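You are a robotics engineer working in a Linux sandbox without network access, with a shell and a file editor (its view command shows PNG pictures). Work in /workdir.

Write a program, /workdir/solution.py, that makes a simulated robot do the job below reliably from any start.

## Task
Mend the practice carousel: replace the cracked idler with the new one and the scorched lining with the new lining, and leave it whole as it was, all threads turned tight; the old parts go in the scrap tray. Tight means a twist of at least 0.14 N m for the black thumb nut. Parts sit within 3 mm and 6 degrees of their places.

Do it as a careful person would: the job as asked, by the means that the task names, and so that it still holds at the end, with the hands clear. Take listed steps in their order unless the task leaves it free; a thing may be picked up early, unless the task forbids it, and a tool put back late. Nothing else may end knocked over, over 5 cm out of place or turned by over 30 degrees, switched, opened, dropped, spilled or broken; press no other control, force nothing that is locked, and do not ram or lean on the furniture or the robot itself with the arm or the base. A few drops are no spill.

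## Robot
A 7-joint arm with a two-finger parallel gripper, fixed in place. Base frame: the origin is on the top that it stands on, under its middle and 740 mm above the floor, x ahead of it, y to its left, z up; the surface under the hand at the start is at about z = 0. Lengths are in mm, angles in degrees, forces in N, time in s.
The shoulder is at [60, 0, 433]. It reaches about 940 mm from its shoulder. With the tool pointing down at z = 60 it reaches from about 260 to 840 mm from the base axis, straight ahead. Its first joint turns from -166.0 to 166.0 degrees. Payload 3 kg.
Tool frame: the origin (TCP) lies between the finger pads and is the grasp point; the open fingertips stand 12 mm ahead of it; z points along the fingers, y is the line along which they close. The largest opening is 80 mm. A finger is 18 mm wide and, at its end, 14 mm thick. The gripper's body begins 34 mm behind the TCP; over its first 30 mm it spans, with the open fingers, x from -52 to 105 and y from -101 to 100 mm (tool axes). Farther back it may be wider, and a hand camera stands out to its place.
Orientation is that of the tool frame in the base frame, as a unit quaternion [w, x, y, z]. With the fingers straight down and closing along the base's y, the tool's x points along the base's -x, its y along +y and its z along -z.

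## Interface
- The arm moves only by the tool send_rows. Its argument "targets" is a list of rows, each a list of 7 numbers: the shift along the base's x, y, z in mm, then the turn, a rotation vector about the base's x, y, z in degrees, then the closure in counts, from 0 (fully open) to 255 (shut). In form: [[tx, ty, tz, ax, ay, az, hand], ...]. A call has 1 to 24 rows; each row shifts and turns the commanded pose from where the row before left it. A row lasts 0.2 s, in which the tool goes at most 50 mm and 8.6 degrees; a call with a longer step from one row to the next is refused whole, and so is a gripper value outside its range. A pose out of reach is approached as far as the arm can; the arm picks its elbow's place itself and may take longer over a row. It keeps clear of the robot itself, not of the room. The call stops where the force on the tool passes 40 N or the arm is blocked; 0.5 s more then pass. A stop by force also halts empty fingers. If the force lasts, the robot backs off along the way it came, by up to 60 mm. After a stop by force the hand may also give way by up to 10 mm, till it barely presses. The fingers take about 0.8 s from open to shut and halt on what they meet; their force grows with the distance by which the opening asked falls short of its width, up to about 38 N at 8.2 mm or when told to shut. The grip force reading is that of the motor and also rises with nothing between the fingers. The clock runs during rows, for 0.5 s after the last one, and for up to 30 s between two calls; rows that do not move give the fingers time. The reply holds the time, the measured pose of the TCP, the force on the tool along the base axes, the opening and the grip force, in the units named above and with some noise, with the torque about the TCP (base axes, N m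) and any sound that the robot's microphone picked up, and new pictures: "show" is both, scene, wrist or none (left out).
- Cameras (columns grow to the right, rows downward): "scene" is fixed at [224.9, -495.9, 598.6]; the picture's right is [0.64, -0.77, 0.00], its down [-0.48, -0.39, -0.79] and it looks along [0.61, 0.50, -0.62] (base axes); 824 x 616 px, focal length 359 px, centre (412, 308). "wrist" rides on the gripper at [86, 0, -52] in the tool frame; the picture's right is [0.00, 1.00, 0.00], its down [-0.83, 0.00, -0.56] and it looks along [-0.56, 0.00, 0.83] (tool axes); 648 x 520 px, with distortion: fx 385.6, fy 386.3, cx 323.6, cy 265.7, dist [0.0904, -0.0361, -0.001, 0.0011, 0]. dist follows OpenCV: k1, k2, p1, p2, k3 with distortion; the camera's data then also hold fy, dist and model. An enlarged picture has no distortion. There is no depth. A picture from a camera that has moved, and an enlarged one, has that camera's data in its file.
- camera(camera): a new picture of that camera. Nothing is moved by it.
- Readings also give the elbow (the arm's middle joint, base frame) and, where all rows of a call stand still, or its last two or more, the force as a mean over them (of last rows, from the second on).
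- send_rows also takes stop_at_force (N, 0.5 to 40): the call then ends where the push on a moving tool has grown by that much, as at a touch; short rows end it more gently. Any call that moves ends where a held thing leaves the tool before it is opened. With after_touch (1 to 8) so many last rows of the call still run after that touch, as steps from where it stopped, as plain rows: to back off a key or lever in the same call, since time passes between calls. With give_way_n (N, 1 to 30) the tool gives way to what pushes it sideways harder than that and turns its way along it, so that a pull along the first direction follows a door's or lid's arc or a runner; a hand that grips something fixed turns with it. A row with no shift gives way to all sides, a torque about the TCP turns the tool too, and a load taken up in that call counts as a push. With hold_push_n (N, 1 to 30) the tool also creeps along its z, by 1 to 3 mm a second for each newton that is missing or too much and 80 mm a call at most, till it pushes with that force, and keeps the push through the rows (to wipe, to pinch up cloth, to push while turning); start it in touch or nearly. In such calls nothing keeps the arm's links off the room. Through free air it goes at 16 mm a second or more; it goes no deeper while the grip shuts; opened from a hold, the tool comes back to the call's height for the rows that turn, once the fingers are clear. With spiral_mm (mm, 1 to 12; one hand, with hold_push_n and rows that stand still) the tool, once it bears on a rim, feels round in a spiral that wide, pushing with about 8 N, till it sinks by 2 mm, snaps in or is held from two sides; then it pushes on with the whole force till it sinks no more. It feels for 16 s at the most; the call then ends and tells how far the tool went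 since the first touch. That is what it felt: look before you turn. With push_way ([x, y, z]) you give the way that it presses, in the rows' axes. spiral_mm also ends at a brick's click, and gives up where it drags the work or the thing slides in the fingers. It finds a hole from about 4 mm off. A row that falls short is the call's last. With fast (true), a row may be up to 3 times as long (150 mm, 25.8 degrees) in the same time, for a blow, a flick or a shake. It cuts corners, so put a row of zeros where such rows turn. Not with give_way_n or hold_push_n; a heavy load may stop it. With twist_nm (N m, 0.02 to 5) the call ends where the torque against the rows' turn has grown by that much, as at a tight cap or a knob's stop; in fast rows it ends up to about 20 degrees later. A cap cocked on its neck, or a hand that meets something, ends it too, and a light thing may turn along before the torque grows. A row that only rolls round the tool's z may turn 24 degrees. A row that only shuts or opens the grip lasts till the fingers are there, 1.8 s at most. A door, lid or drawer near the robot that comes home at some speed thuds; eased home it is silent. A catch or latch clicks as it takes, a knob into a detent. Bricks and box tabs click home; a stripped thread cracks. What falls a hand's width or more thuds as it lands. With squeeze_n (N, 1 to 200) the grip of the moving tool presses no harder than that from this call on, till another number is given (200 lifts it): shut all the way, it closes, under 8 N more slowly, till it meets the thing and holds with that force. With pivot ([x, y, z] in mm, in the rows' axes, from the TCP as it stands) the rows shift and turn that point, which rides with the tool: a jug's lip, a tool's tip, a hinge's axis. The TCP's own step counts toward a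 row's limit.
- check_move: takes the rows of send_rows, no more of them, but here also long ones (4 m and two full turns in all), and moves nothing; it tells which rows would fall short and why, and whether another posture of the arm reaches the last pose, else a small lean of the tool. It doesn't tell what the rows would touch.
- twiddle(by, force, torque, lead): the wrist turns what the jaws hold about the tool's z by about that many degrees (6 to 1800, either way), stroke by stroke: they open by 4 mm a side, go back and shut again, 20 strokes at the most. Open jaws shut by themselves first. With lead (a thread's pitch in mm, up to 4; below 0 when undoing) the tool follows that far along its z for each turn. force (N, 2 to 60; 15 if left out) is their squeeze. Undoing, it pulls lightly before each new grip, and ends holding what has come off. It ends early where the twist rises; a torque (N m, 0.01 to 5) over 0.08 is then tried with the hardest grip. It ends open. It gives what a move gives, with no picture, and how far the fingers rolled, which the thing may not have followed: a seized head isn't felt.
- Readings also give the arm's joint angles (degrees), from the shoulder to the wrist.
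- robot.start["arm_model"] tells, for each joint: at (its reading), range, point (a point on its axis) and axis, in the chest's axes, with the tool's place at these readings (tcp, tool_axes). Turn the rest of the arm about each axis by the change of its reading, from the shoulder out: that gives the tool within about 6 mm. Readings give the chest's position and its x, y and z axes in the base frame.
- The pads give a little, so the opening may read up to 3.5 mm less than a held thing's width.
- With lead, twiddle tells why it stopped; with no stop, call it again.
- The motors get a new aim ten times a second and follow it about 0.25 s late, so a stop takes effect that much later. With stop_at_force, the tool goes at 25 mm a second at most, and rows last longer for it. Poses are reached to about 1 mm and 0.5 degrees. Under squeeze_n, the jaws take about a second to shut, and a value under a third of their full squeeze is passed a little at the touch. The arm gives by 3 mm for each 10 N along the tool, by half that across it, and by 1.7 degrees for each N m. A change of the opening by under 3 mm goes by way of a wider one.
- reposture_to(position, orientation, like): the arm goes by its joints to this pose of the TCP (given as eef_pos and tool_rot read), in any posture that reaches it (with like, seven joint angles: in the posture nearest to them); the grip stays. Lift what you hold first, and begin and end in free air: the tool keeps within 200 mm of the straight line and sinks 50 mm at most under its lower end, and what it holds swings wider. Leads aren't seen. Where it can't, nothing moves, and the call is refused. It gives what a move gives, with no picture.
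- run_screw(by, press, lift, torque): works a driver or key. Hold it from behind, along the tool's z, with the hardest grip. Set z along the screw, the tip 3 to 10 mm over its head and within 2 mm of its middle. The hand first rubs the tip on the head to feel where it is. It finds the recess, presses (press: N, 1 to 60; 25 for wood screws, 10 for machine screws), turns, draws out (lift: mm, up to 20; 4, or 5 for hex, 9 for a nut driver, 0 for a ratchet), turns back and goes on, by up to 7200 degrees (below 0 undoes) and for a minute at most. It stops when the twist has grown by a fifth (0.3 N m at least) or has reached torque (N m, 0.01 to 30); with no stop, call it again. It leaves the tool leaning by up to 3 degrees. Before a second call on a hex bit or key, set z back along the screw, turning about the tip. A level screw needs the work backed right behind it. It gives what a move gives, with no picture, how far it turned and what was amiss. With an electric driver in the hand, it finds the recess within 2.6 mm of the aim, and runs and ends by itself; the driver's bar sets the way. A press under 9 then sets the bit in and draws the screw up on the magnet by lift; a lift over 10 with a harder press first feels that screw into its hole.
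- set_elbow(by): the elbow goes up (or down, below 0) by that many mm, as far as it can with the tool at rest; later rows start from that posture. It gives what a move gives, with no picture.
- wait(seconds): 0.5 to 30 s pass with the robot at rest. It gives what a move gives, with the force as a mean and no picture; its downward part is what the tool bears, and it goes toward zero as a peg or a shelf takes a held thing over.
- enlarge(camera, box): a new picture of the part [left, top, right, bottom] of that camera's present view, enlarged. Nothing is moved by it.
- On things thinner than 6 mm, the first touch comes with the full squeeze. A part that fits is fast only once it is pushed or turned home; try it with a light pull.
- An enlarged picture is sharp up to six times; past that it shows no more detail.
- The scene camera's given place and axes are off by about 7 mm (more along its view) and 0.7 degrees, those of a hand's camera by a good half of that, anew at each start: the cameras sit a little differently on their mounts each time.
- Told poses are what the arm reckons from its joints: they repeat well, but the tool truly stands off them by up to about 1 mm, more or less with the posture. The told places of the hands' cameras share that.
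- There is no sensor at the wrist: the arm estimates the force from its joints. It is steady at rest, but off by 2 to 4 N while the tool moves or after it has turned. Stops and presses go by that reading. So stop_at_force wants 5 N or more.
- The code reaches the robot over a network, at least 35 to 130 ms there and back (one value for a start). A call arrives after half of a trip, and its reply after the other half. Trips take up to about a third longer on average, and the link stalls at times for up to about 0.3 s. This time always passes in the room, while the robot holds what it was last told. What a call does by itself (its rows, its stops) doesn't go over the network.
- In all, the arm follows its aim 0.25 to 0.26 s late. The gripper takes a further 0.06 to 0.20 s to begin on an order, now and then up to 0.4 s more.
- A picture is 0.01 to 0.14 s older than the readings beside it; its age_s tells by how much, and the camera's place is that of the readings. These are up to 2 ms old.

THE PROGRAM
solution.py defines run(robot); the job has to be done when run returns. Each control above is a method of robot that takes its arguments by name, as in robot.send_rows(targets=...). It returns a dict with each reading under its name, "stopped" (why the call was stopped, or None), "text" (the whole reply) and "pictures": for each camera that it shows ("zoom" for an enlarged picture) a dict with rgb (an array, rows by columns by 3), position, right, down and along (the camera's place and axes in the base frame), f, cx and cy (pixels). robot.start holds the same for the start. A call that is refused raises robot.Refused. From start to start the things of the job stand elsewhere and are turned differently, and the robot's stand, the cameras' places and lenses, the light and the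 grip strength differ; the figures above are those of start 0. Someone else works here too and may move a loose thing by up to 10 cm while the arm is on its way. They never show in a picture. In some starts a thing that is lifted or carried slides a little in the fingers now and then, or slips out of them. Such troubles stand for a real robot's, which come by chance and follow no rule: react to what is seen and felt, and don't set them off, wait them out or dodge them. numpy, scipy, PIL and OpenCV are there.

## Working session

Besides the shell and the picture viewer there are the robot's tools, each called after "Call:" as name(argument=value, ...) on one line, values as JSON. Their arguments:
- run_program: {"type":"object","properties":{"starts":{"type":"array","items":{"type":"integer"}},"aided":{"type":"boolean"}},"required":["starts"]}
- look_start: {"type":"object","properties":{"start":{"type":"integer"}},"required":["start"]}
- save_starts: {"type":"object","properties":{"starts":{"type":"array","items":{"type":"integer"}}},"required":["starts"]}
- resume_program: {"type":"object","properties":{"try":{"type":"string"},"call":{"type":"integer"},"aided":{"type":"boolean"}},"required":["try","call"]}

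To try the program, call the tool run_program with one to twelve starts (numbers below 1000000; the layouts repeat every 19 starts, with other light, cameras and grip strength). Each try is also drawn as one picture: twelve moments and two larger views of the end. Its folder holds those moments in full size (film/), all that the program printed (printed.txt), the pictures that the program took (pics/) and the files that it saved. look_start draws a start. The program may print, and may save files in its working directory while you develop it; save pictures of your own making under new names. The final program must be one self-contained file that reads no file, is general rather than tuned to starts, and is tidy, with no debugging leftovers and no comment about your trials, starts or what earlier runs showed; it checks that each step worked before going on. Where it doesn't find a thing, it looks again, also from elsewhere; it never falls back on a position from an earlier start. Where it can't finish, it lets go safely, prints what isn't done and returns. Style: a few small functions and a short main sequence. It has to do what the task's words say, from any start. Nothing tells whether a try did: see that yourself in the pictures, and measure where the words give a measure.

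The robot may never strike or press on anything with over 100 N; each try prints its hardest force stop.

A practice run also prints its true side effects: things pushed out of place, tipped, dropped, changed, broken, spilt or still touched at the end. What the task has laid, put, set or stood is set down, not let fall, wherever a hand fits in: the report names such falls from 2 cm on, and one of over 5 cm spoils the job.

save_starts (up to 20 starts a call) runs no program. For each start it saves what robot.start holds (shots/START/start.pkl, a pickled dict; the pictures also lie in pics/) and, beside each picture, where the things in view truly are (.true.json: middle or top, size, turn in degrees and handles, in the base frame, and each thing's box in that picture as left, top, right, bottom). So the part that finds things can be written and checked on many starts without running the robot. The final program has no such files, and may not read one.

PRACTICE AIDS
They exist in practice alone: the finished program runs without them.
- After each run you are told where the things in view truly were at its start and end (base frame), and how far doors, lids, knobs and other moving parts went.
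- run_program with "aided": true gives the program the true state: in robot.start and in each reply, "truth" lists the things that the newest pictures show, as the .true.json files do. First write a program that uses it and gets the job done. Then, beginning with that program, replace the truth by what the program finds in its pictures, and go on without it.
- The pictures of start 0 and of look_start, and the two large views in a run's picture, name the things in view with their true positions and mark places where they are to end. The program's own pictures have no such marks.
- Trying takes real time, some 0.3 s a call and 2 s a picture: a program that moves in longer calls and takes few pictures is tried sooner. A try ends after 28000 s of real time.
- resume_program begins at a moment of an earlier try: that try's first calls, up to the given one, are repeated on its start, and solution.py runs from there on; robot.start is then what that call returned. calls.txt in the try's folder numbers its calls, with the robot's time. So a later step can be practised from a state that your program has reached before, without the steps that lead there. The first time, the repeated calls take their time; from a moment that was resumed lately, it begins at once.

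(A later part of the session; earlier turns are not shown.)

Call:
run_program(starts=[0,1,2,3,4,5,7,8,10,12,13,16], aided=true)

```text
start 0: the program ran to its end; ended at 40 s after 40 calls; force stops 0; side effects: none; picture: runs/012_start0/film.png
truly, at the start (base frame, mm): new idler middle [702.0, -283.0, 7.0], turned 14.0 degrees; new lining middle [587.0, -318.0, 22.0], turned -30.0 degrees; carousel disc middle [622.0, -155.0, 86.0], turned -45.0 degrees; black thumb nut middle [622.0, -155.0, 108.0], turned -45.0 degrees; scrap tray top [870.0, -290.0, 4.0], turned -45.0 degrees
truly, at the end (base frame, mm): new idler middle [702.0, -283.0, 7.0], turned 14.0 degrees; new lining middle [587.0, -318.0, 22.0], turned -30.0 degrees; carousel disc middle [622.0, -155.0, 86.0], turned -45.0 degrees; black thumb nut middle [622.0, -155.0, 108.0], turned -45.0 degrees; spares board middle [620.0, -337.0, 13.0], turned -30.0 degrees; scrap tray middle [870.0, -290.0, 15.0], turned -45.0 degrees; leaflet middle [841.0, 35.0, 133.0], turned -48.0 degrees
[-12.7, 11.6, -2.9, 111.2, 0.8, 57.1, -0.6]
[-8.8, 26.3, -6.5, 120.2, 5.2, 33.8, 86.5]
[-24.7, 29.6, 8.9, 119.6, -8.9, 31.5, 6.2]
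[-43.1, 29.3, 27.4, 119.7, -23.0, 35.7, -74.3]
[-57.1, 38.8, 41.3, 117.5, -41.0, 38.6, -153.1]

start 1: the program ran to its end; ended at 70 s after 58 calls; force stops 0; side effects: none; picture: runs/012_start1/film.png
truly, at the start (base frame, mm): new idler middle [537.0, 106.0, 7.0], turned -77.0 degrees; new lining middle [684.0, 54.0, 22.0], turned 7.0 degrees; carousel disc middle [400.0, 130.0, 86.0], turned 0.0 degrees; black thumb nut middle [400.0, 130.0, 108.0], turned 0.0 degrees; scrap tray top [670.0, 210.0, 4.0], turned 0.0 degrees; leaflet middle [400.0, 403.0, 133.0], turned -5.0 degrees; scrap tray middle [670.0, 210.0, 15.0], turned 0.0 degrees
truly, at the end (base frame, mm): new idler middle [537.0, 106.0, 7.0], turned -77.0 degrees; new lining middle [684.0, 54.0, 22.0], turned 7.0 degrees; carousel disc middle [400.0, 130.0, 86.0], turned 0.0 degrees; black thumb nut middle [400.0, 130.0, 108.0], turned 0.0 degrees; scrap tray top [670.0, 210.0, 4.0], turned 0.0 degrees; spares board middle [721.0, 58.0, 13.0], turned 7.0 degrees; scrap tray middle [670.0, 210.0, 15.0], turned 0.0 degrees
[21.2, 11.6, -0.3, 111.2, -0.1, 57.2, 0.1]
[27.0, 0.1, -6.3, 162.5, -0.9, 17.5, 90.4]
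[20.1, 5.7, 0.7, 161.9, -0.1, 12.6, 0.0]
[13.1, 0.2, 7.7, 162.5, -0.1, 17.4, -89.9]
[6.5, 5.8, 12.8, 161.8, -6.3, 12.7, -175.5]
PICKED new lining 52.5 39.5
  held [0.16 0.73 9.7 ] 0 52.5
  held [ 0.73 -0.2  10.7 ] 0 52.5
  held [ 0.14  0.7  10.5 ] 0 52.5
  held [ 1.05  0.05 10.2 ] 0 52.5

start 2: the program ran to its end; ended at 68 s after 58 calls; force stops 0; side effects: none; picture: runs/012_start2/film.png
truly, at the start (base frame, mm): new idler middle [872.0, 162.0, 7.0], turned -148.0 degrees; new lining middle [703.0, 95.0, 22.0], turned 20.0 degrees; carousel disc middle [500.0, 180.0, 86.0], turned 0.0 degrees; black thumb nut middle [500.0, 180.0, 108.0], turned 0.0 degrees; scrap tray top [770.0, 260.0, 4.0], turned 0.0 degrees; leaflet middle [440.0, 410.0, 133.0], turned -2.0 degrees
truly, at the end (base frame, mm): new idler middle [872.0, 162.0, 7.0], turned -148.0 degrees; new lining middle [703.0, 96.0, 22.0], turned 20.0 degrees; carousel disc middle [500.0, 180.0, 86.0], turned 0.0 degrees; black thumb nut middle [500.0, 180.0, 108.0], turned 0.0 degrees; scrap tray top [770.0, 260.0, 4.0], turned 0.0 degrees; spares board middle [738.0, 108.0, 13.0], turned 20.0 degrees; scrap tray middle [770.0, 260.0, 15.0], turned 0.0 degrees; leaflet middle [440.0, 410.0, 133.0], turned -2.0 degrees
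[24.2, 11.9, -2.0, 110.9, 0.4, 57.5, -0.4]
[30.3, 13.2, -7.4, 142.3, 2.9, 24.5, 88.3]
[13.3, 17.2, 8.0, 141.7, -6.3, 21.3, 4.7]
[-5.1, 14.8, 25.4, 141.6, -14.5, 26.2, -79.6]
[-19.0, 22.4, 36.9, 139.9, -33.3, 25.9, -156.0]
PICKED new lining 52.1 45.1
  held [-1.26  0.6  10.71] 0 52.1
  held [-1.01  1.24 10.91] 0 52.1
  held [-0.82  0.64 10.61] 0 52.1
  held [-0.93  0.65 11.  ] 0 52.1

start 3: the program ran to its end; ended at 99 s after 81 calls; force stops 0; side effects: none; picture: runs/012_start3/film.png
truly, at the start (base frame, mm): new idler middle [619.0, 153.0, 12.0], turned 72.0 degrees; new lining middle [524.0, 74.0, 22.0], turned 16.0 degrees; carousel disc middle [350.0, 230.0, 86.0], turned 0.0 degrees; black thumb nut middle [350.0, 230.0, 108.0], turned 0.0 degrees; scrap tray top [620.0, 310.0, 4.0], turned 0.0 degrees; leaflet middle [380.0, 504.0, 133.0], turned 4.0 degrees
truly, at the end (base frame, mm): new idler middle [619.0, 153.0, 12.0], turned 71.0 degrees; new lining middle [525.0, 74.0, 22.0], turned 20.0 degrees; carousel disc middle [350.0, 230.0, 86.0], turned 0.0 degrees; black thumb nut middle [350.0, 230.0, 108.0], turned 0.0 degrees; scrap tray top [620.0, 310.0, 4.0], turned 0.0 degrees; spares board middle [561.0, 85.0, 13.0], turned 16.0 degrees; scrap tray middle [620.0, 310.0, 15.0], turned 0.0 degrees
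[37.3, 11.7, 1.2, 111.0, -0.3, 57.3, 0.2]
[42.4, 0.7, -4.1, 161.5, -0.3, 17.8, 90.3]
[34.4, 6.3, 3.5, 160.9, -2.1, 12.8, 1.5]
[25.5, 0.7, 12.8, 161.5, -0.1, 17.8, -89.9]
[22.8, 6.5, 13.8, 160.7, -6.8, 13.3, -175.2]
PICKED new idler 36.8 43.6
  held [ 0.23 -0.51 10.3 ] 19 36.8
  held [-0.07 -0.04  9.6 ] 19 36.8
  held [ 0.24 -0.08 10.3 ] 19 36.8
  held [ 0.34  0.41 10.  ] 19 36.8
MOVED None [350.0, 230.0, 150.0] {'name': 'new idler', 'centre': [619.0, 153.0, 12.0], 'size': [36.0, 36.0, 14.0], 'yaw': 71.0, 'tilt': 19, 'foot_top_z': [-2.0, 27.0]}
PICKED new lining 52.5 42.9
  held [-0.1  0.1  9.7] 1 52.5
  held [-0.71 -0.27  9.71] 1 52.5
  held [-0.08 -0.18  9.7 ] 1 52.5
  held [-0.65 -0.27 14.1 ] 1 51.9

start 4: the program ran to its end; ended at 59 s after 51 calls; force stops 0; side effects: none; picture: runs/012_start4/film.png
truly, at the start (base frame, mm): new idler middle [732.0, 162.0, 12.0], turned -121.0 degrees; new lining middle [611.0, 201.0, 22.0], turned -3.0 degrees; carousel disc middle [450.0, 330.0, 86.0], turned 0.0 degrees; black thumb nut middle [450.0, 330.0, 108.0], turned 0.0 degrees; scrap tray top [720.0, 410.0, 4.0], turned 0.0 degrees
truly, at the end (base frame, mm): new idler middle [454.0, 75.0, 7.0], turned -136.0 degrees; new lining middle [611.0, 201.0, 22.0], turned -3.0 degrees; carousel disc middle [450.0, 330.0, 86.0], turned 0.0 degrees; black thumb nut middle [450.0, 330.0, 108.0], turned 0.0 degrees; scrap tray top [720.0, 410.0, 4.0], turned 0.0 degrees; spares board middle [649.0, 199.0, 13.0], turned -3.0 degrees; scrap tray middle [720.0, 410.0, 15.0], turned 0.0 degrees; leaflet middle [340.0, 572.0, 133.0], turned -3.0 degrees
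[39.5, 11.7, 0.7, 111.2, -0.1, 57.2, 0.1]
[44.4, 17.5, -3.8, 135.1, 3.3, 27.7, 87.5]
[27.9, 21.7, 11.3, 134.4, -10.4, 24.8, 7.6]
[9.8, 20.1, 28.6, 134.7, -19.7, 28.7, -76.0]
[-5.0, 29.4, 41.6, 132.2, -38.7, 31.1, -152.9]
PICKED new idler 35.3 37.8
  held [-1.94  0.44  9.4 ] 18 35.3
  held [-1.14  0.29  9.6 ] 18 35.3
  held [-1.66 -0.    9.21] 18 35.3
SETBACK the new idler slipped out of the fingers t: 54.5
eef_pos: [464.6, 240.9, 160.3]
tool_rot: [0.001, -0.255, 0.967, -0.002]
force: [-0.1, -2.5, 1.2]
torque: [0.34, -0.05, -0.02]
width: 0.0
finger_force: 29.9
joint angles: [28.4, 19.1, 2.0, 142.2, -2.7, 18.7, 3.2]
elbow: [218.2, 88.8, 704.9]
joints allow a turn about the tool's z of: [160.0, -250.0]
chest position: [-0.1, 0.1, 433.2]
chest axes: [[1.0, 0.0001, 0.0], [-0.0001, 1.0, 0.0], [0.0, 0.0, 1.0]]
heard: thud
stopped in row 8: the held thing left the tool; the commanded pose is now the measured one
MOVED None [502.0, 0.0, 151.0] {'name': 'new idler', 'centre': [454.0, 75.0, 7.0], 'size': [36.0, 36.0, 14.0], 'yaw': -136.0, 'tilt': 0, 'foot_top_z': [0.0, 14.0]}

start 5: the program ran to its end; ended at 40 s after 41 calls; force stops 0; side effects: none; picture: runs/012_start5/film.png
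truly, at the start (base frame, mm): new idler middle [805.0, 141.0, 7.0], turned -107.0 degrees; new lining middle [683.0, 194.0, 22.0], turned -18.0 degrees; carousel disc middle [500.0, 280.0, 86.0], turned 0.0 degrees; black thumb nut middle [500.0, 280.0, 108.0], turned 0.0 degrees; scrap tray top [770.0, 360.0, 4.0], turned 0.0 degrees
truly, at the end (base frame, mm): new idler middle [805.0, 141.0, 7.0], turned -107.0 degrees; new lining middle [683.0, 194.0, 22.0], turned -18.0 degrees; carousel disc middle [500.0, 280.0, 86.0], turned 0.0 degrees; black thumb nut middle [500.0, 280.0, 108.0], turned 0.0 degrees; scrap tray top [770.0, 360.0, 4.0], turned 0.0 degrees; spares board middle [719.0, 182.0, 13.0], turned -18.0 degrees; scrap tray middle [770.0, 360.0, 15.0], turned 0.0 degrees; leaflet middle [549.0, 555.0, 133.0], turned 1.0 degrees
[32.2, 11.7, 0.2, 111.1, 0.1, 57.4, -0.3]
[37.5, 18.7, -4.7, 132.9, 3.3, 28.7, 87.7]
[20.3, 22.7, 11.1, 132.6, -9.4, 25.4, 6.7]
[1.5, 21.6, 29.2, 132.4, -20.9, 30.2, -75.1]
[-11.8, 30.3, 40.9, 130.4, -38.3, 31.8, -153.3]

start 7: the program ran to its end; ended at 112 s after 83 calls; force stops 0; side effects: none; picture: runs/012_start7/film.png
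truly, at the start (base frame, mm): new idler middle [777.0, 183.0, 7.0], turned 38.0 degrees; new lining middle [593.0, 179.0, 22.0], turned -8.0 degrees; carousel disc middle [400.0, 280.0, 86.0], turned 0.0 degrees; black thumb nut middle [400.0, 280.0, 108.0], turned 0.0 degrees; scrap tray top [629.0, 337.0, 4.0], turned -179.0 degrees; spares board middle [631.0, 174.0, 13.0], turned -8.0 degrees
truly, at the end (base frame, mm): new idler middle [776.0, 183.0, 7.0], turned 38.0 degrees; new lining middle [593.0, 180.0, 22.0], turned -8.0 degrees; carousel disc middle [400.0, 280.0, 86.0], turned 0.0 degrees; black thumb nut middle [400.0, 280.0, 108.0], turned 0.0 degrees; scrap tray top [629.0, 337.0, 4.0], turned -179.0 degrees; spares board middle [631.0, 174.0, 13.0], turned -8.0 degrees; scrap tray middle [629.0, 337.0, 15.0], turned -179.0 degrees; leaflet middle [414.0, 579.0, 133.0], turned 0.0 degrees
[37.6, 11.6, 1.8, 111.3, -0.5, 57.1, 0.1]
[43.1, 9.1, -3.2, 148.8, 0.9, 22.2, 89.7]
[30.7, 13.7, 7.9, 148.1, -6.0, 18.4, 4.8]
[13.0, 10.1, 24.7, 148.6, -11.4, 22.5, -81.4]
[-1.3, 17.4, 35.6, 147.0, -29.6, 21.1, -158.5]
PICKED new idler 35.1 43.1
  held [ 0.34 -0.22 10.  ] 0 35.1
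  held [0.49 0.04 9.7 ] 0 35.1
  held [ 0.54  0.4  10.6 ] 0 35.1
  held [0.51 0.   9.8 ] 0 35.1
MOVED None [400.0, 280.0, 150.0] {'name': 'new idler', 'centre': [776.0, 183.0, 7.0], 'size': [36.0, 36.0, 14.0], 'yaw': 38.0, 'tilt': 0, 'foot_top_z': [0.0, 14.0]}
PICKED new lining 52.5 42.9
  held [0.61 0.33 9.8 ] 1 52.5
  held [ 0.76 -0.19  9.8 ] 1 52.5
  held [ 0.88 -0.1   9.4 ] 1 52.5
  held [ 0.88 -0.15  9.4 ] 1 52.5

start 8: the program ran to its end; ended at 77 s after 61 calls; force stops 0; side effects: none; picture: runs/012_start8/film.png
truly, at the start (base frame, mm): new idler middle [811.0, 204.0, 14.0], turned -178.0 degrees; new lining middle [704.0, 155.0, 22.0], turned 25.0 degrees; carousel disc middle [450.0, 280.0, 86.0], turned 0.0 degrees; black thumb nut middle [450.0, 280.0, 108.0], turned 0.0 degrees; scrap tray top [720.0, 360.0, 4.0], turned 0.0 degrees
truly, at the end (base frame, mm): new idler middle [811.0, 204.0, 14.0], turned -178.0 degrees; new lining middle [705.0, 155.0, 22.0], turned 25.0 degrees; carousel disc middle [450.0, 280.0, 86.0], turned 0.0 degrees; black thumb nut middle [450.0, 280.0, 108.0], turned 0.0 degrees; scrap tray top [720.0, 360.0, 4.0], turned 0.0 degrees; spares board middle [739.0, 171.0, 13.0], turned 25.0 degrees; scrap tray middle [720.0, 360.0, 15.0], turned 0.0 degrees
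[33.6, 11.6, 2.0, 111.2, -0.3, 57.2, 0.2]
[39.1, 13.8, -3.1, 141.2, 2.3, 25.2, 88.1]
[25.3, 18.0, 9.4, 140.6, -7.9, 21.9, 6.0]
[5.9, 15.7, 27.6, 141.1, -16.5, 25.5, -78.2]
[-9.4, 24.4, 40.2, 138.8, -35.3, 26.5, -154.9]
PICKED new lining 52.1 35.2
  held [-0.52  0.31 10.2 ] 0 52.1
  held [-0.7  -0.19 10.2 ] 1 52.1
  held [-0.9  -0.12 10.2 ] 1 52.1
  held [-0.58  0.47 10.2 ] 0 52.1

start 10: the program ran to its end; ended at 105 s after 81 calls; force stops 0; side effects: none; picture: runs/012_start10/film.png
truly, at the start (base frame, mm): new idler middle [697.0, 73.0, 7.0], turned 172.0 degrees; new lining middle [682.0, 182.0, 22.0], turned 2.0 degrees; carousel disc middle [400.0, 230.0, 86.0], turned 0.0 degrees; black thumb nut middle [400.0, 230.0, 108.0], turned 0.0 degrees; scrap tray top [670.0, 310.0, 4.0], turned 0.0 degrees; leaflet middle [392.0, 521.0, 133.0], turned 3.0 degrees
truly, at the end (base frame, mm): new idler middle [697.0, 73.0, 7.0], turned 174.0 degrees; new lining middle [682.0, 183.0, 22.0], turned 3.0 degrees; carousel disc middle [400.0, 230.0, 86.0], turned 0.0 degrees; black thumb nut middle [400.0, 230.0, 108.0], turned 0.0 degrees; scrap tray top [670.0, 310.0, 4.0], turned 0.0 degrees; spares board middle [720.0, 183.0, 13.0], turned 2.0 degrees; scrap tray middle [670.0, 310.0, 15.0], turned 0.0 degrees; leaflet middle [392.0, 521.0, 133.0], turned 3.0 degrees
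[34.5, 11.7, -0.4, 111.1, -0.1, 57.3, -0.1]
[40.0, 5.6, -5.6, 154.4, 0.6, 20.0, 90.1]
[26.2, 10.5, 7.0, 153.6, -4.0, 16.0, 3.1]
[11.2, 6.1, 21.6, 154.1, -6.4, 20.5, -84.9]
[2.6, 12.3, 27.4, 152.8, -21.5, 17.5, -163.5]
PICKED new idler 34.7 42.6
  held [ 0.83 -0.07  9.4 ] 0 34.7
  held [0.62 0.13 9.1 ] 0 34.7
  held [0.52 0.28 9.7 ] 0 34.7
  held [ 0.47  0.49 10.  ] 0 34.7
MOVED None [400.0, 230.0, 150.0] {'name': 'new idler', 'centre': [697.0, 73.0, 7.0], 'size': [36.0, 36.0, 14.0], 'yaw': 174.0, 'tilt': 0, 'foot_top_z': [0.0, 14.0]}
PICKED new lining 52.3 43.3
  held [-0.39  0.72 10.4 ] 0 52.3
  held [-0.21  0.42 11.  ] 0 52.3
  held [-0.34 -0.32 10.1 ] 0 52.3
  held [-0.14 -0.31 10.4 ] 0 52.3

start 12: the program ran to its end; ended at 77 s after 63 calls; force stops 0; side effects: none; picture: runs/012_start12/film.png
truly, at the start (base frame, mm): new idler middle [752.0, 50.0, 7.0], turned -115.0 degrees; new lining middle [556.0, 62.0, 22.0], turned -8.0 degrees; carousel disc middle [400.0, 180.0, 86.0], turned 0.0 degrees; black thumb nut middle [400.0, 180.0, 108.0], turned 0.0 degrees; scrap tray top [670.0, 260.0, 4.0], turned 0.0 degrees
truly, at the end (base frame, mm): new idler middle [754.0, 50.0, 7.0], turned -115.0 degrees; new lining middle [556.0, 62.0, 22.0], turned -8.0 degrees; carousel disc middle [400.0, 180.0, 86.0], turned 0.0 degrees; black thumb nut middle [400.0, 180.0, 108.0], turned 0.0 degrees; scrap tray top [670.0, 260.0, 4.0], turned 0.0 degrees; spares board middle [593.0, 56.0, 13.0], turned -8.0 degrees; scrap tray middle [670.0, 260.0, 15.0], turned 0.0 degrees; leaflet middle [344.0, 447.0, 133.0], turned -1.0 degrees
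[30.5, 11.7, -2.5, 111.1, 0.2, 57.1, 0.1]
[36.0, 2.7, -7.8, 159.1, 0.3, 18.0, 90.0]
[25.3, 7.9, 2.3, 158.3, -1.7, 13.6, 1.3]
[14.2, 2.7, 13.4, 158.9, -2.5, 18.6, -88.1]
[4.7, 8.6, 20.1, 158.0, -15.0, 14.2, -168.8]
PICKED new idler 34.9 44.4
  held [-0.8  0.   8.9] 0 34.9
  held [-1.51  0.23  8.19] 0 34.9
  held [-0.92  0.27  8.4 ] 0 34.9
  held [-1.18 -0.31  8.6 ] 0 34.9
MOVED None [401.0, 180.0, 152.0] {'name': 'new idler', 'centre': [754.0, 50.0, 7.0], 'size': [36.0, 36.0, 14.0], 'yaw': -115.0, 'tilt': 0, 'foot_top_z': [0.0, 14.0]}

start 13: the program ran to its end; ended at 46 s after 39 calls; force stops 0; side effects: none; picture: runs/012_start13/film.png
truly, at the start (base frame, mm): new idler middle [673.0, 100.0, 13.0], turned 117.0 degrees; new lining middle [603.0, 31.0, 22.0], turned 15.0 degrees; carousel disc middle [450.0, 180.0, 86.0], turned 0.0 degrees; black thumb nut middle [450.0, 180.0, 108.0], turned 0.0 degrees; scrap tray top [720.0, 260.0, 4.0], turned 0.0 degrees; spares board middle [640.0, 41.0, 13.0], turned 15.0 degrees; scrap tray middle [720.0, 260.0, 15.0], turned 0.0 degrees
truly, at the end (base frame, mm): new idler middle [675.0, 114.0, 7.0], turned 104.0 degrees; new lining middle [604.0, 31.0, 22.0], turned 15.0 degrees; carousel disc middle [450.0, 180.0, 86.0], turned 0.0 degrees; black thumb nut middle [450.0, 180.0, 108.0], turned 0.0 degrees; scrap tray top [720.0, 260.0, 4.0], turned 0.0 degrees; spares board middle [641.0, 40.0, 13.0], turned 14.0 degrees; scrap tray middle [720.0, 260.0, 15.0], turned 0.0 degrees
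[24.4, 11.8, 0.4, 111.0, -0.1, 57.4, 0.1]
[30.5, 7.9, -5.4, 150.6, 1.2, 21.8, 89.0]
[16.1, 12.5, 7.5, 150.2, -5.9, 17.4, 4.3]
[-1.1, 8.6, 24.0, 150.6, -8.4, 22.0, -84.5]
[-11.6, 15.1, 31.7, 149.2, -23.9, 19.7, -163.0]
SETBACK the new idler slipped out of the fingers t: 41.2
eef_pos: [672.0, 98.8, 159.9]
tool_rot: [0.001, -0.081, 0.997, 0.0]
force: [-1.8, 0.3, -1.6]
torque: [-0.07, -0.13, -0.05]
width: 0.0
finger_force: 23.3
joint angles: [17.8, 36.1, -8.6, 110.8, 9.1, 33.6, -6.2]
elbow: [304.1, 64.9, 639.9]
joints allow a turn about the tool's z of: [150.0, -240.0]
chest position: [0.0, 0.0, 433.0]
chest axes: [[1.0, 0.0, 0.0], [0.0, 1.0, 0.0], [0.0, 0.0, 1.0]]
MOVED None [673.0, 100.0, 13.0] {'name': 'new idler', 'centre': [675.0, 114.0, 7.0], 'size': [36.0, 36.0, 14.0], 'yaw': 104.0, 'tilt': 0, 'foot_top_z': [0.0, 14.0]}

start 16: the program ran to its end; ended at 46 s after 39 calls; force stops 0; side effects: none; picture: runs/012_start16/film.png
truly, at the start (base frame, mm): new idler middle [677.0, 222.0, 12.0], turned 101.0 degrees; new lining middle [641.0, 148.0, 22.0], turned 28.0 degrees; carousel disc middle [450.0, 280.0, 86.0], turned 0.0 degrees; black thumb nut middle [450.0, 280.0, 108.0], turned 0.0 degrees; scrap tray top [720.0, 360.0, 4.0], turned 0.0 degrees; spares board middle [675.0, 165.0, 13.0], turned 28.0 degrees
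truly, at the end (base frame, mm): new idler middle [672.0, 236.0, 7.0], turned 96.0 degrees; new lining middle [642.0, 148.0, 22.0], turned 28.0 degrees; carousel disc middle [450.0, 280.0, 86.0], turned 0.0 degrees; black thumb nut middle [450.0, 280.0, 108.0], turned 0.0 degrees; scrap tray top [720.0, 360.0, 4.0], turned 0.0 degrees; spares board middle [675.0, 166.0, 13.0], turned 28.0 degrees; scrap tray middle [720.0, 360.0, 15.0], turned 0.0 degrees
[34.2, 11.5, 1.6, 111.4, -0.5, 56.9, 0.2]
[39.6, 13.7, -3.6, 141.5, 2.0, 24.6, 88.5]
[25.0, 18.1, 9.4, 140.7, -7.6, 21.8, 5.5]
[6.4, 15.7, 27.1, 140.8, -16.9, 26.1, -77.5]
[-8.2, 23.9, 39.0, 139.1, -36.4, 25.9, -153.8]
SETBACK the new idler slipped out of the fingers t: 41.3
eef_pos: [677.6, 222.3, 160.4]
tool_rot: [-0.001, -0.17, 0.985, -0.001]
force: [-0.3, -1.4, -1.5]
torque: [0.11, -0.02, 0.1]
width: 0.0
finger_force: 31.5
joint angles: [21.0, 40.4, -1.3, 101.7, 1.3, 38.0, -0.6]
elbow: [311.1, 94.0, 620.1]
joints allow a turn about the tool's z of: [150.0, -240.0]
chest position: [-0.1, 0.1, 433.0]
chest axes: [[1.0, 0.0, 0.0], [0.0, 1.0, 0.0], [0.0, 0.0, 1.0]]
MOVED None [677.0, 222.0, 12.0] {'name': 'new idler', 'centre': [672.0, 236.0, 7.0], 'size': [36.0, 36.0, 14.0], 'yaw': 96.0, 'tilt': 0, 'foot_top_z': [0.0, 14.0]}
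```

```bash
ls /workdir/runs /workdir/runs/*start16
```

```text
/workdir/runs:
002_start0
003_start6
004_start6
005_start6
006_start6
007_start6
008_start6
009_start6
010_start6
011_start6
012_start0
012_start1
012_start10
012_start12
012_start13
012_start16
012_start2
012_start3
012_start4
012_start5
012_start7
012_start8

/workdir/runs/012_start16:
calls.txt
data.pkl
film
film.png
pics
printed.txt
solution.py
```

```bash
cd /workdir && ls && cat dev/vis.py
```

```text
dev
mont.py
pics
runs
shots
show.sh
solution.py
start0
v
from dataclasses import dataclass

import cv2
import numpy as np
from scipy.spatial.transform import Rotation

UP = np.array([0.0, 0.0, 1.0])


def unit(v):
    return v / np.maximum(np.linalg.norm(v, axis=-1, keepdims=True), 1e-9)


def heading(degrees):
    """Level unit vector at that angle from the base's x."""
    a = np.radians(degrees)
    return np.stack([np.cos(a), np.sin(a), 0 * a], axis=-1)


def bearing(v):
    return np.degrees(np.arctan2(v[1], v[0]))


def angle(a, b):
    return np.degrees(np.arccos(np.clip(np.dot(a, b), -1, 1)))


def at(point, z):
    return np.array([point[0], point[1], z], float)


def apart(a, b):
    return np.hypot(a[0] - b[0], a[1] - b[1])


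@dataclass(frozen=True)
class Part:
    """A round part. Its rings are (radius, height over its middle) of further circles that show on it."""
    name: str
    radius: float
    height: float
    rings: tuple = ()


NUT = Part("thumb nut", 11.7, 16, ((3.3, 8),))
DISC = Part("disc", 20, 20, ((5.5, 10), (90, -10)))
CAP = Part("idler cap", 9, 14)
WHEEL = Part("drive wheel", 27, 26)
OLD_LINING = Part("scorched lining", 27, 8, ((5.5, 4),))
NEW_LINING = Part("new lining", 27, 8, ((5.5, 4),))
OLD_IDLER = Part("cracked idler", 18, 14, ((11, 7), (4.5, 7)))
NEW_IDLER = Part("new idler", 18, 14, ((11, 7), (4.5, 7)))


@dataclass
class Pose:
    centre: np.ndarray
    axis: np.ndarray
    score: float = 0.0


class View:
    """A picture with its camera. mount is the camera's error: a shift and a turn in its own axes."""

    def __init__(self, picture, mount=np.zeros(6)):
        self.picture = picture
        self.rgb = cv2.GaussianBlur(picture["rgb"].astype(np.float32), (0, 0), 0.8)
        self.tone = np.log(self.rgb + 20)
        self.size = np.array(self.rgb.shape[1::-1])
        self.focal = np.array([picture["f"], picture.get("fy", picture["f"])])
        self.middle = np.array([picture["cx"], picture["cy"]]) - 0.5
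        self.lens = np.array(picture.get("dist", np.zeros(5)), float)
        self.remount(mount)

    def remount(self, mount):
        told = np.array([self.picture[k] for k in ("right", "down", "along")])
        self.eye = self.picture["position"] + mount[:3] @ told
        self.axes = Rotation.from_rotvec(mount[3:], degrees=True).as_matrix() @ told

    def project(self, points):
        p = (points - self.eye) @ self.axes.T
        x, y = (p[..., i] / np.maximum(p[..., 2], 1) for i in (0, 1))
        k1, k2, p1, p2, k3 = self.lens
        r2 = np.minimum(x * x + y * y, 1.3)
        k = 1 + r2 * (k1 + r2 * (k2 + r2 * k3)) + 2 * np.clip(p1 * y + p2 * x, -0.01, 0.01)
        return np.stack([x * k + p2 * r2, y * k + p1 * r2], -1) * self.focal + self.middle

    def ground(self, pixel, z):
        """The point at height z that shows in this pixel."""
        flat = ((np.asarray(pixel) - self.middle) / self.focal).reshape(1, 1, 2)
        ray = np.append(cv2.undistortPoints(flat, np.eye(3), self.lens), 1) @ self.axes
        return self.eye + ray * (z - self.eye[2]) / min(ray[2], -1e-3)

    def scale(self, point):
        """Pixels per mm at this point."""
        return self.focal[0] / max((point - self.eye) @ self.axes[2], 20)

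    def shows(self, pixels, margin=3):
        return np.all((pixels > margin) & (pixels < self.size - 1 - margin), axis=-1)


def sample(image, pixels):
    grid = np.clip(pixels, -9, 9999).astype(np.float32).reshape(-1, pixels.shape[-2], 2)
    values = cv2.remap(image, grid, None, cv2.INTER_LINEAR, borderMode=cv2.BORDER_REPLICATE)
    return values.reshape(pixels.shape[:-1] + image.shape[2:])


def outline(part, pose, eye):
    """Points on the edges of a part that show from eye, and the way that each edge runs."""
    to_eye = eye - pose.centre
    axis = pose.axis if pose.axis @ to_eye > 0 else -pose.axis
    side = unit(np.cross(axis, to_eye + 1e-3))
    near = np.cross(side, axis)
    limb = np.arccos(min(1, part.radius / max(near @ to_eye, 1e-3)))
    points, ways = [], []
    arcs = [(r, h, np.pi) for r, h in ((part.radius, part.height / 2),) + part.rings]
    for radius, height, span in arcs + [(part.radius, -part.height / 2, limb)]:
        count = int(span * 5 * radius ** 0.5)
        a = ((np.arange(count) + 0.5) / max(count, 1) * 2 - 1)[:, None] * span
        points.append(radius * (np.cos(a) * near + np.sin(a) * side) + height * axis)
        ways.append(np.cos(a) * side - np.sin(a) * near)
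    count = int(part.height * (near @ unit(to_eye)))
    for a in (limb, -limb):
        along = np.linspace(-0.4, 0.4, count)[:, None] * part.height * axis
        points.append(part.radius * (np.cos(a) * near + np.sin(a) * side) + along)
        ways.append(np.tile(axis, (count, 1)))
    return pose.centre + np.concatenate(points), np.concatenate(ways)


def trace(view, points, ways):
    """Where edges fall in the picture, and the directions across them."""
    pixels = view.project(points)
    return pixels, unit(view.project(points + 0.1 * ways) - pixels)[..., ::-1] * [1, -1]


def edge_score(view, points, ways, step=1.0):
    """From 0 to 1: how much of an outline lies on edges of the picture that run its way."""
    pixels, across = trace(view, points, ways)
    cross, along = (((sample(view.tone, pixels + step * d) - sample(view.tone, pixels - step * d)) ** 2).sum(-1)
                    for d in (across, across[..., ::-1] * [1, -1]))
    seen = view.shows(pixels)
    return (seen * (cross - along) / (cross + along + 0.004)).sum(-1) / np.maximum(seen.sum(-1), seen.shape[-1] / 2)


def nearest_edges(view, points, ways, reach):
    """For each outline point: the picture's edge within reach (mm), the direction across it and its weight."""
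    pixels, across = trace(view, points, ways)
    span = max(reach * view.scale(points.mean(0)), 2.0)
    steps = np.linspace(-span, span, 25)
    profile = sample(view.tone, pixels[:, None] + steps[:, None] * across[:, None])
    slope = np.linalg.norm(profile[:, 2:] - profile[:, :-2], axis=-1) / max(span / 6, 1) ** 0.5
    left, mid, right = slope[:, :-2], slope[:, 1:-1], slope[:, 2:]
    merit = (mid >= left) * (mid > right) * mid ** 2 / (mid ** 2 + 0.006) * np.exp(-(steps[2:-2] / span) ** 2)
    best = np.arange(len(points)), merit.argmax(1)
    between = 0.5 * (right - left)[best] / np.maximum((2 * mid - left - right)[best], 1e-6)
    shift = steps[2:-2][best[1]] + np.clip(between, -1, 1) * span / 12
    return pixels + shift[:, None] * across, across, merit[best] * view.shows(pixels)


def robust_step(misses, count, weight, reach, stiffness):
    """The change of count numbers that brings misses(change), in mm, to nought, heedless of outliers."""
    now = misses(np.zeros(count))
    slopes = np.stack([(misses(d * 0.01) - now) / 0.01 for d in np.eye(count)], 1)
    change = np.zeros(count)
    for spread in (0.5, 0.3, 0.2, 0.15):
        w = weight / (1 + ((now + slopes @ change) / (spread * reach)) ** 2) ** 2
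        change = -np.linalg.solve(slopes.T @ (slopes * w[:, None]) + np.diag(stiffness), slopes.T @ (w * now))
    return change


FREE = (0.01, 0.01, 0.01, 0.003, 0.003, 0.003)
LEVEL = (0.01, 0.01, 1e9, 1e9, 1e9, 1e9)


def fit(views, part, pose, stiffness=FREE, reaches=(4, 3, 2, 2, 1.2, 1.2, 0.7, 0.7)):
    """Draws a part's outline onto the edges in the pictures, starting from pose."""
    for reach in reaches:
        outlines = [outline(part, pose, view.eye) for view in views]
        edges = [nearest_edges(view, *line, reach) for view, line in zip(views, outlines)]

        def misses(change):
            return np.concatenate([
                ((view.project(points + change[:3] + np.cross(np.radians(change[3:]), points - pose.centre))
                  - found) * across).sum(1) / view.scale(pose.centre)
                for view, (points, _), (found, across, _) in zip(views, outlines, edges)])

        change = robust_step(misses, 6, np.concatenate([e[2] for e in edges]), reach, stiffness)
        pose = Pose(pose.centre + change[:3], Rotation.from_rotvec(change[3:], degrees=True).apply(pose.axis))
    pose.score = np.mean([edge_score(view, *outline(part, pose, view.eye)) for view in views])
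    return pose


def flatten(view, origin, axis, reach, cell):
    """The picture laid onto a plane: its colours, the cells' places, which cells show, and the plane's axes."""
    first = unit(np.cross([1e-3, 1, 0], axis))
    plane = np.array([first, np.cross(axis, first)])
    ticks = np.arange(-int(reach / cell), int(reach / cell) + 1) * cell
    places = origin + np.stack(np.meshgrid(ticks, ticks), -1) @ plane
    pixels = view.project(places)
    rgb = sample(cv2.GaussianBlur(view.rgb, (0, 0), 0.35 * cell * view.scale(origin)), pixels)
    return rgb, places, view.shows(pixels), plane


def edge_field(rgb):
    """Each cell's edge direction as a doubled angle, so that light-to-dark counts like dark-to-light."""
    tone = np.log(rgb + 20)
    gx, gy = cv2.Sobel(tone, -1, 1, 0) / 4, cv2.Sobel(tone, -1, 0, 1) / 4
    xx, yy, xy = (gx * gx).sum(-1), (gy * gy).sum(-1), (gx * gy).sum(-1)
    return np.stack([xx - yy, 2 * xy], -1) / (xx + yy + 0.01)[..., None]


def search(view, part, pose, reach, count=1):
    """The likeliest places of a part that lies as in pose but may be shifted by up to reach."""
    size = max([part.radius + part.height] + [r for r, _ in part.rings])
    cell = max(0.7, size / 50, reach / 250)
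    top = pose.centre + pose.axis * part.height / 2
    rgb, places, seen, plane = flatten(view, top, pose.axis, reach + size, cell)
    field = cv2.GaussianBlur(edge_field(rgb) * seen[..., None].astype(np.float32), (0, 0), 0.8)

    def on_plane(points):
        rays = points - view.eye
        return (view.eye + rays * ((top - view.eye) @ pose.axis / (rays @ pose.axis))[:, None] - top) @ plane.T

    points, ways = outline(part, pose, view.eye)
    spots, half = on_plane(points), int(size / cell) + 1
    x, y = unit(on_plane(points + 0.1 * ways) - spots).T
    cells = np.clip(np.round(spots / cell).astype(int) + half, 0, 2 * half)
    stencil = np.zeros((2 * half + 1, 2 * half + 1, 2), np.float32)
    np.add.at(stencil, (cells[:, 1], cells[:, 0]), np.stack([y * y - x * x, -2 * x * y], -1) / len(points))
    match = sum(cv2.filter2D(field[..., i], -1, stencil[..., i]) for i in (0, 1))
    match[np.linalg.norm(places - top, axis=-1) > reach] = -1
    found = []
    for _ in range(count):
        _, score, _, (col, row) = cv2.minMaxLoc(match)
        found.append(Pose(places[row, col] + pose.centre - top, pose.axis, score))
        cv2.circle(match, (col, row), int(0.5 * part.radius / cell), -1, -1)
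    return found
```

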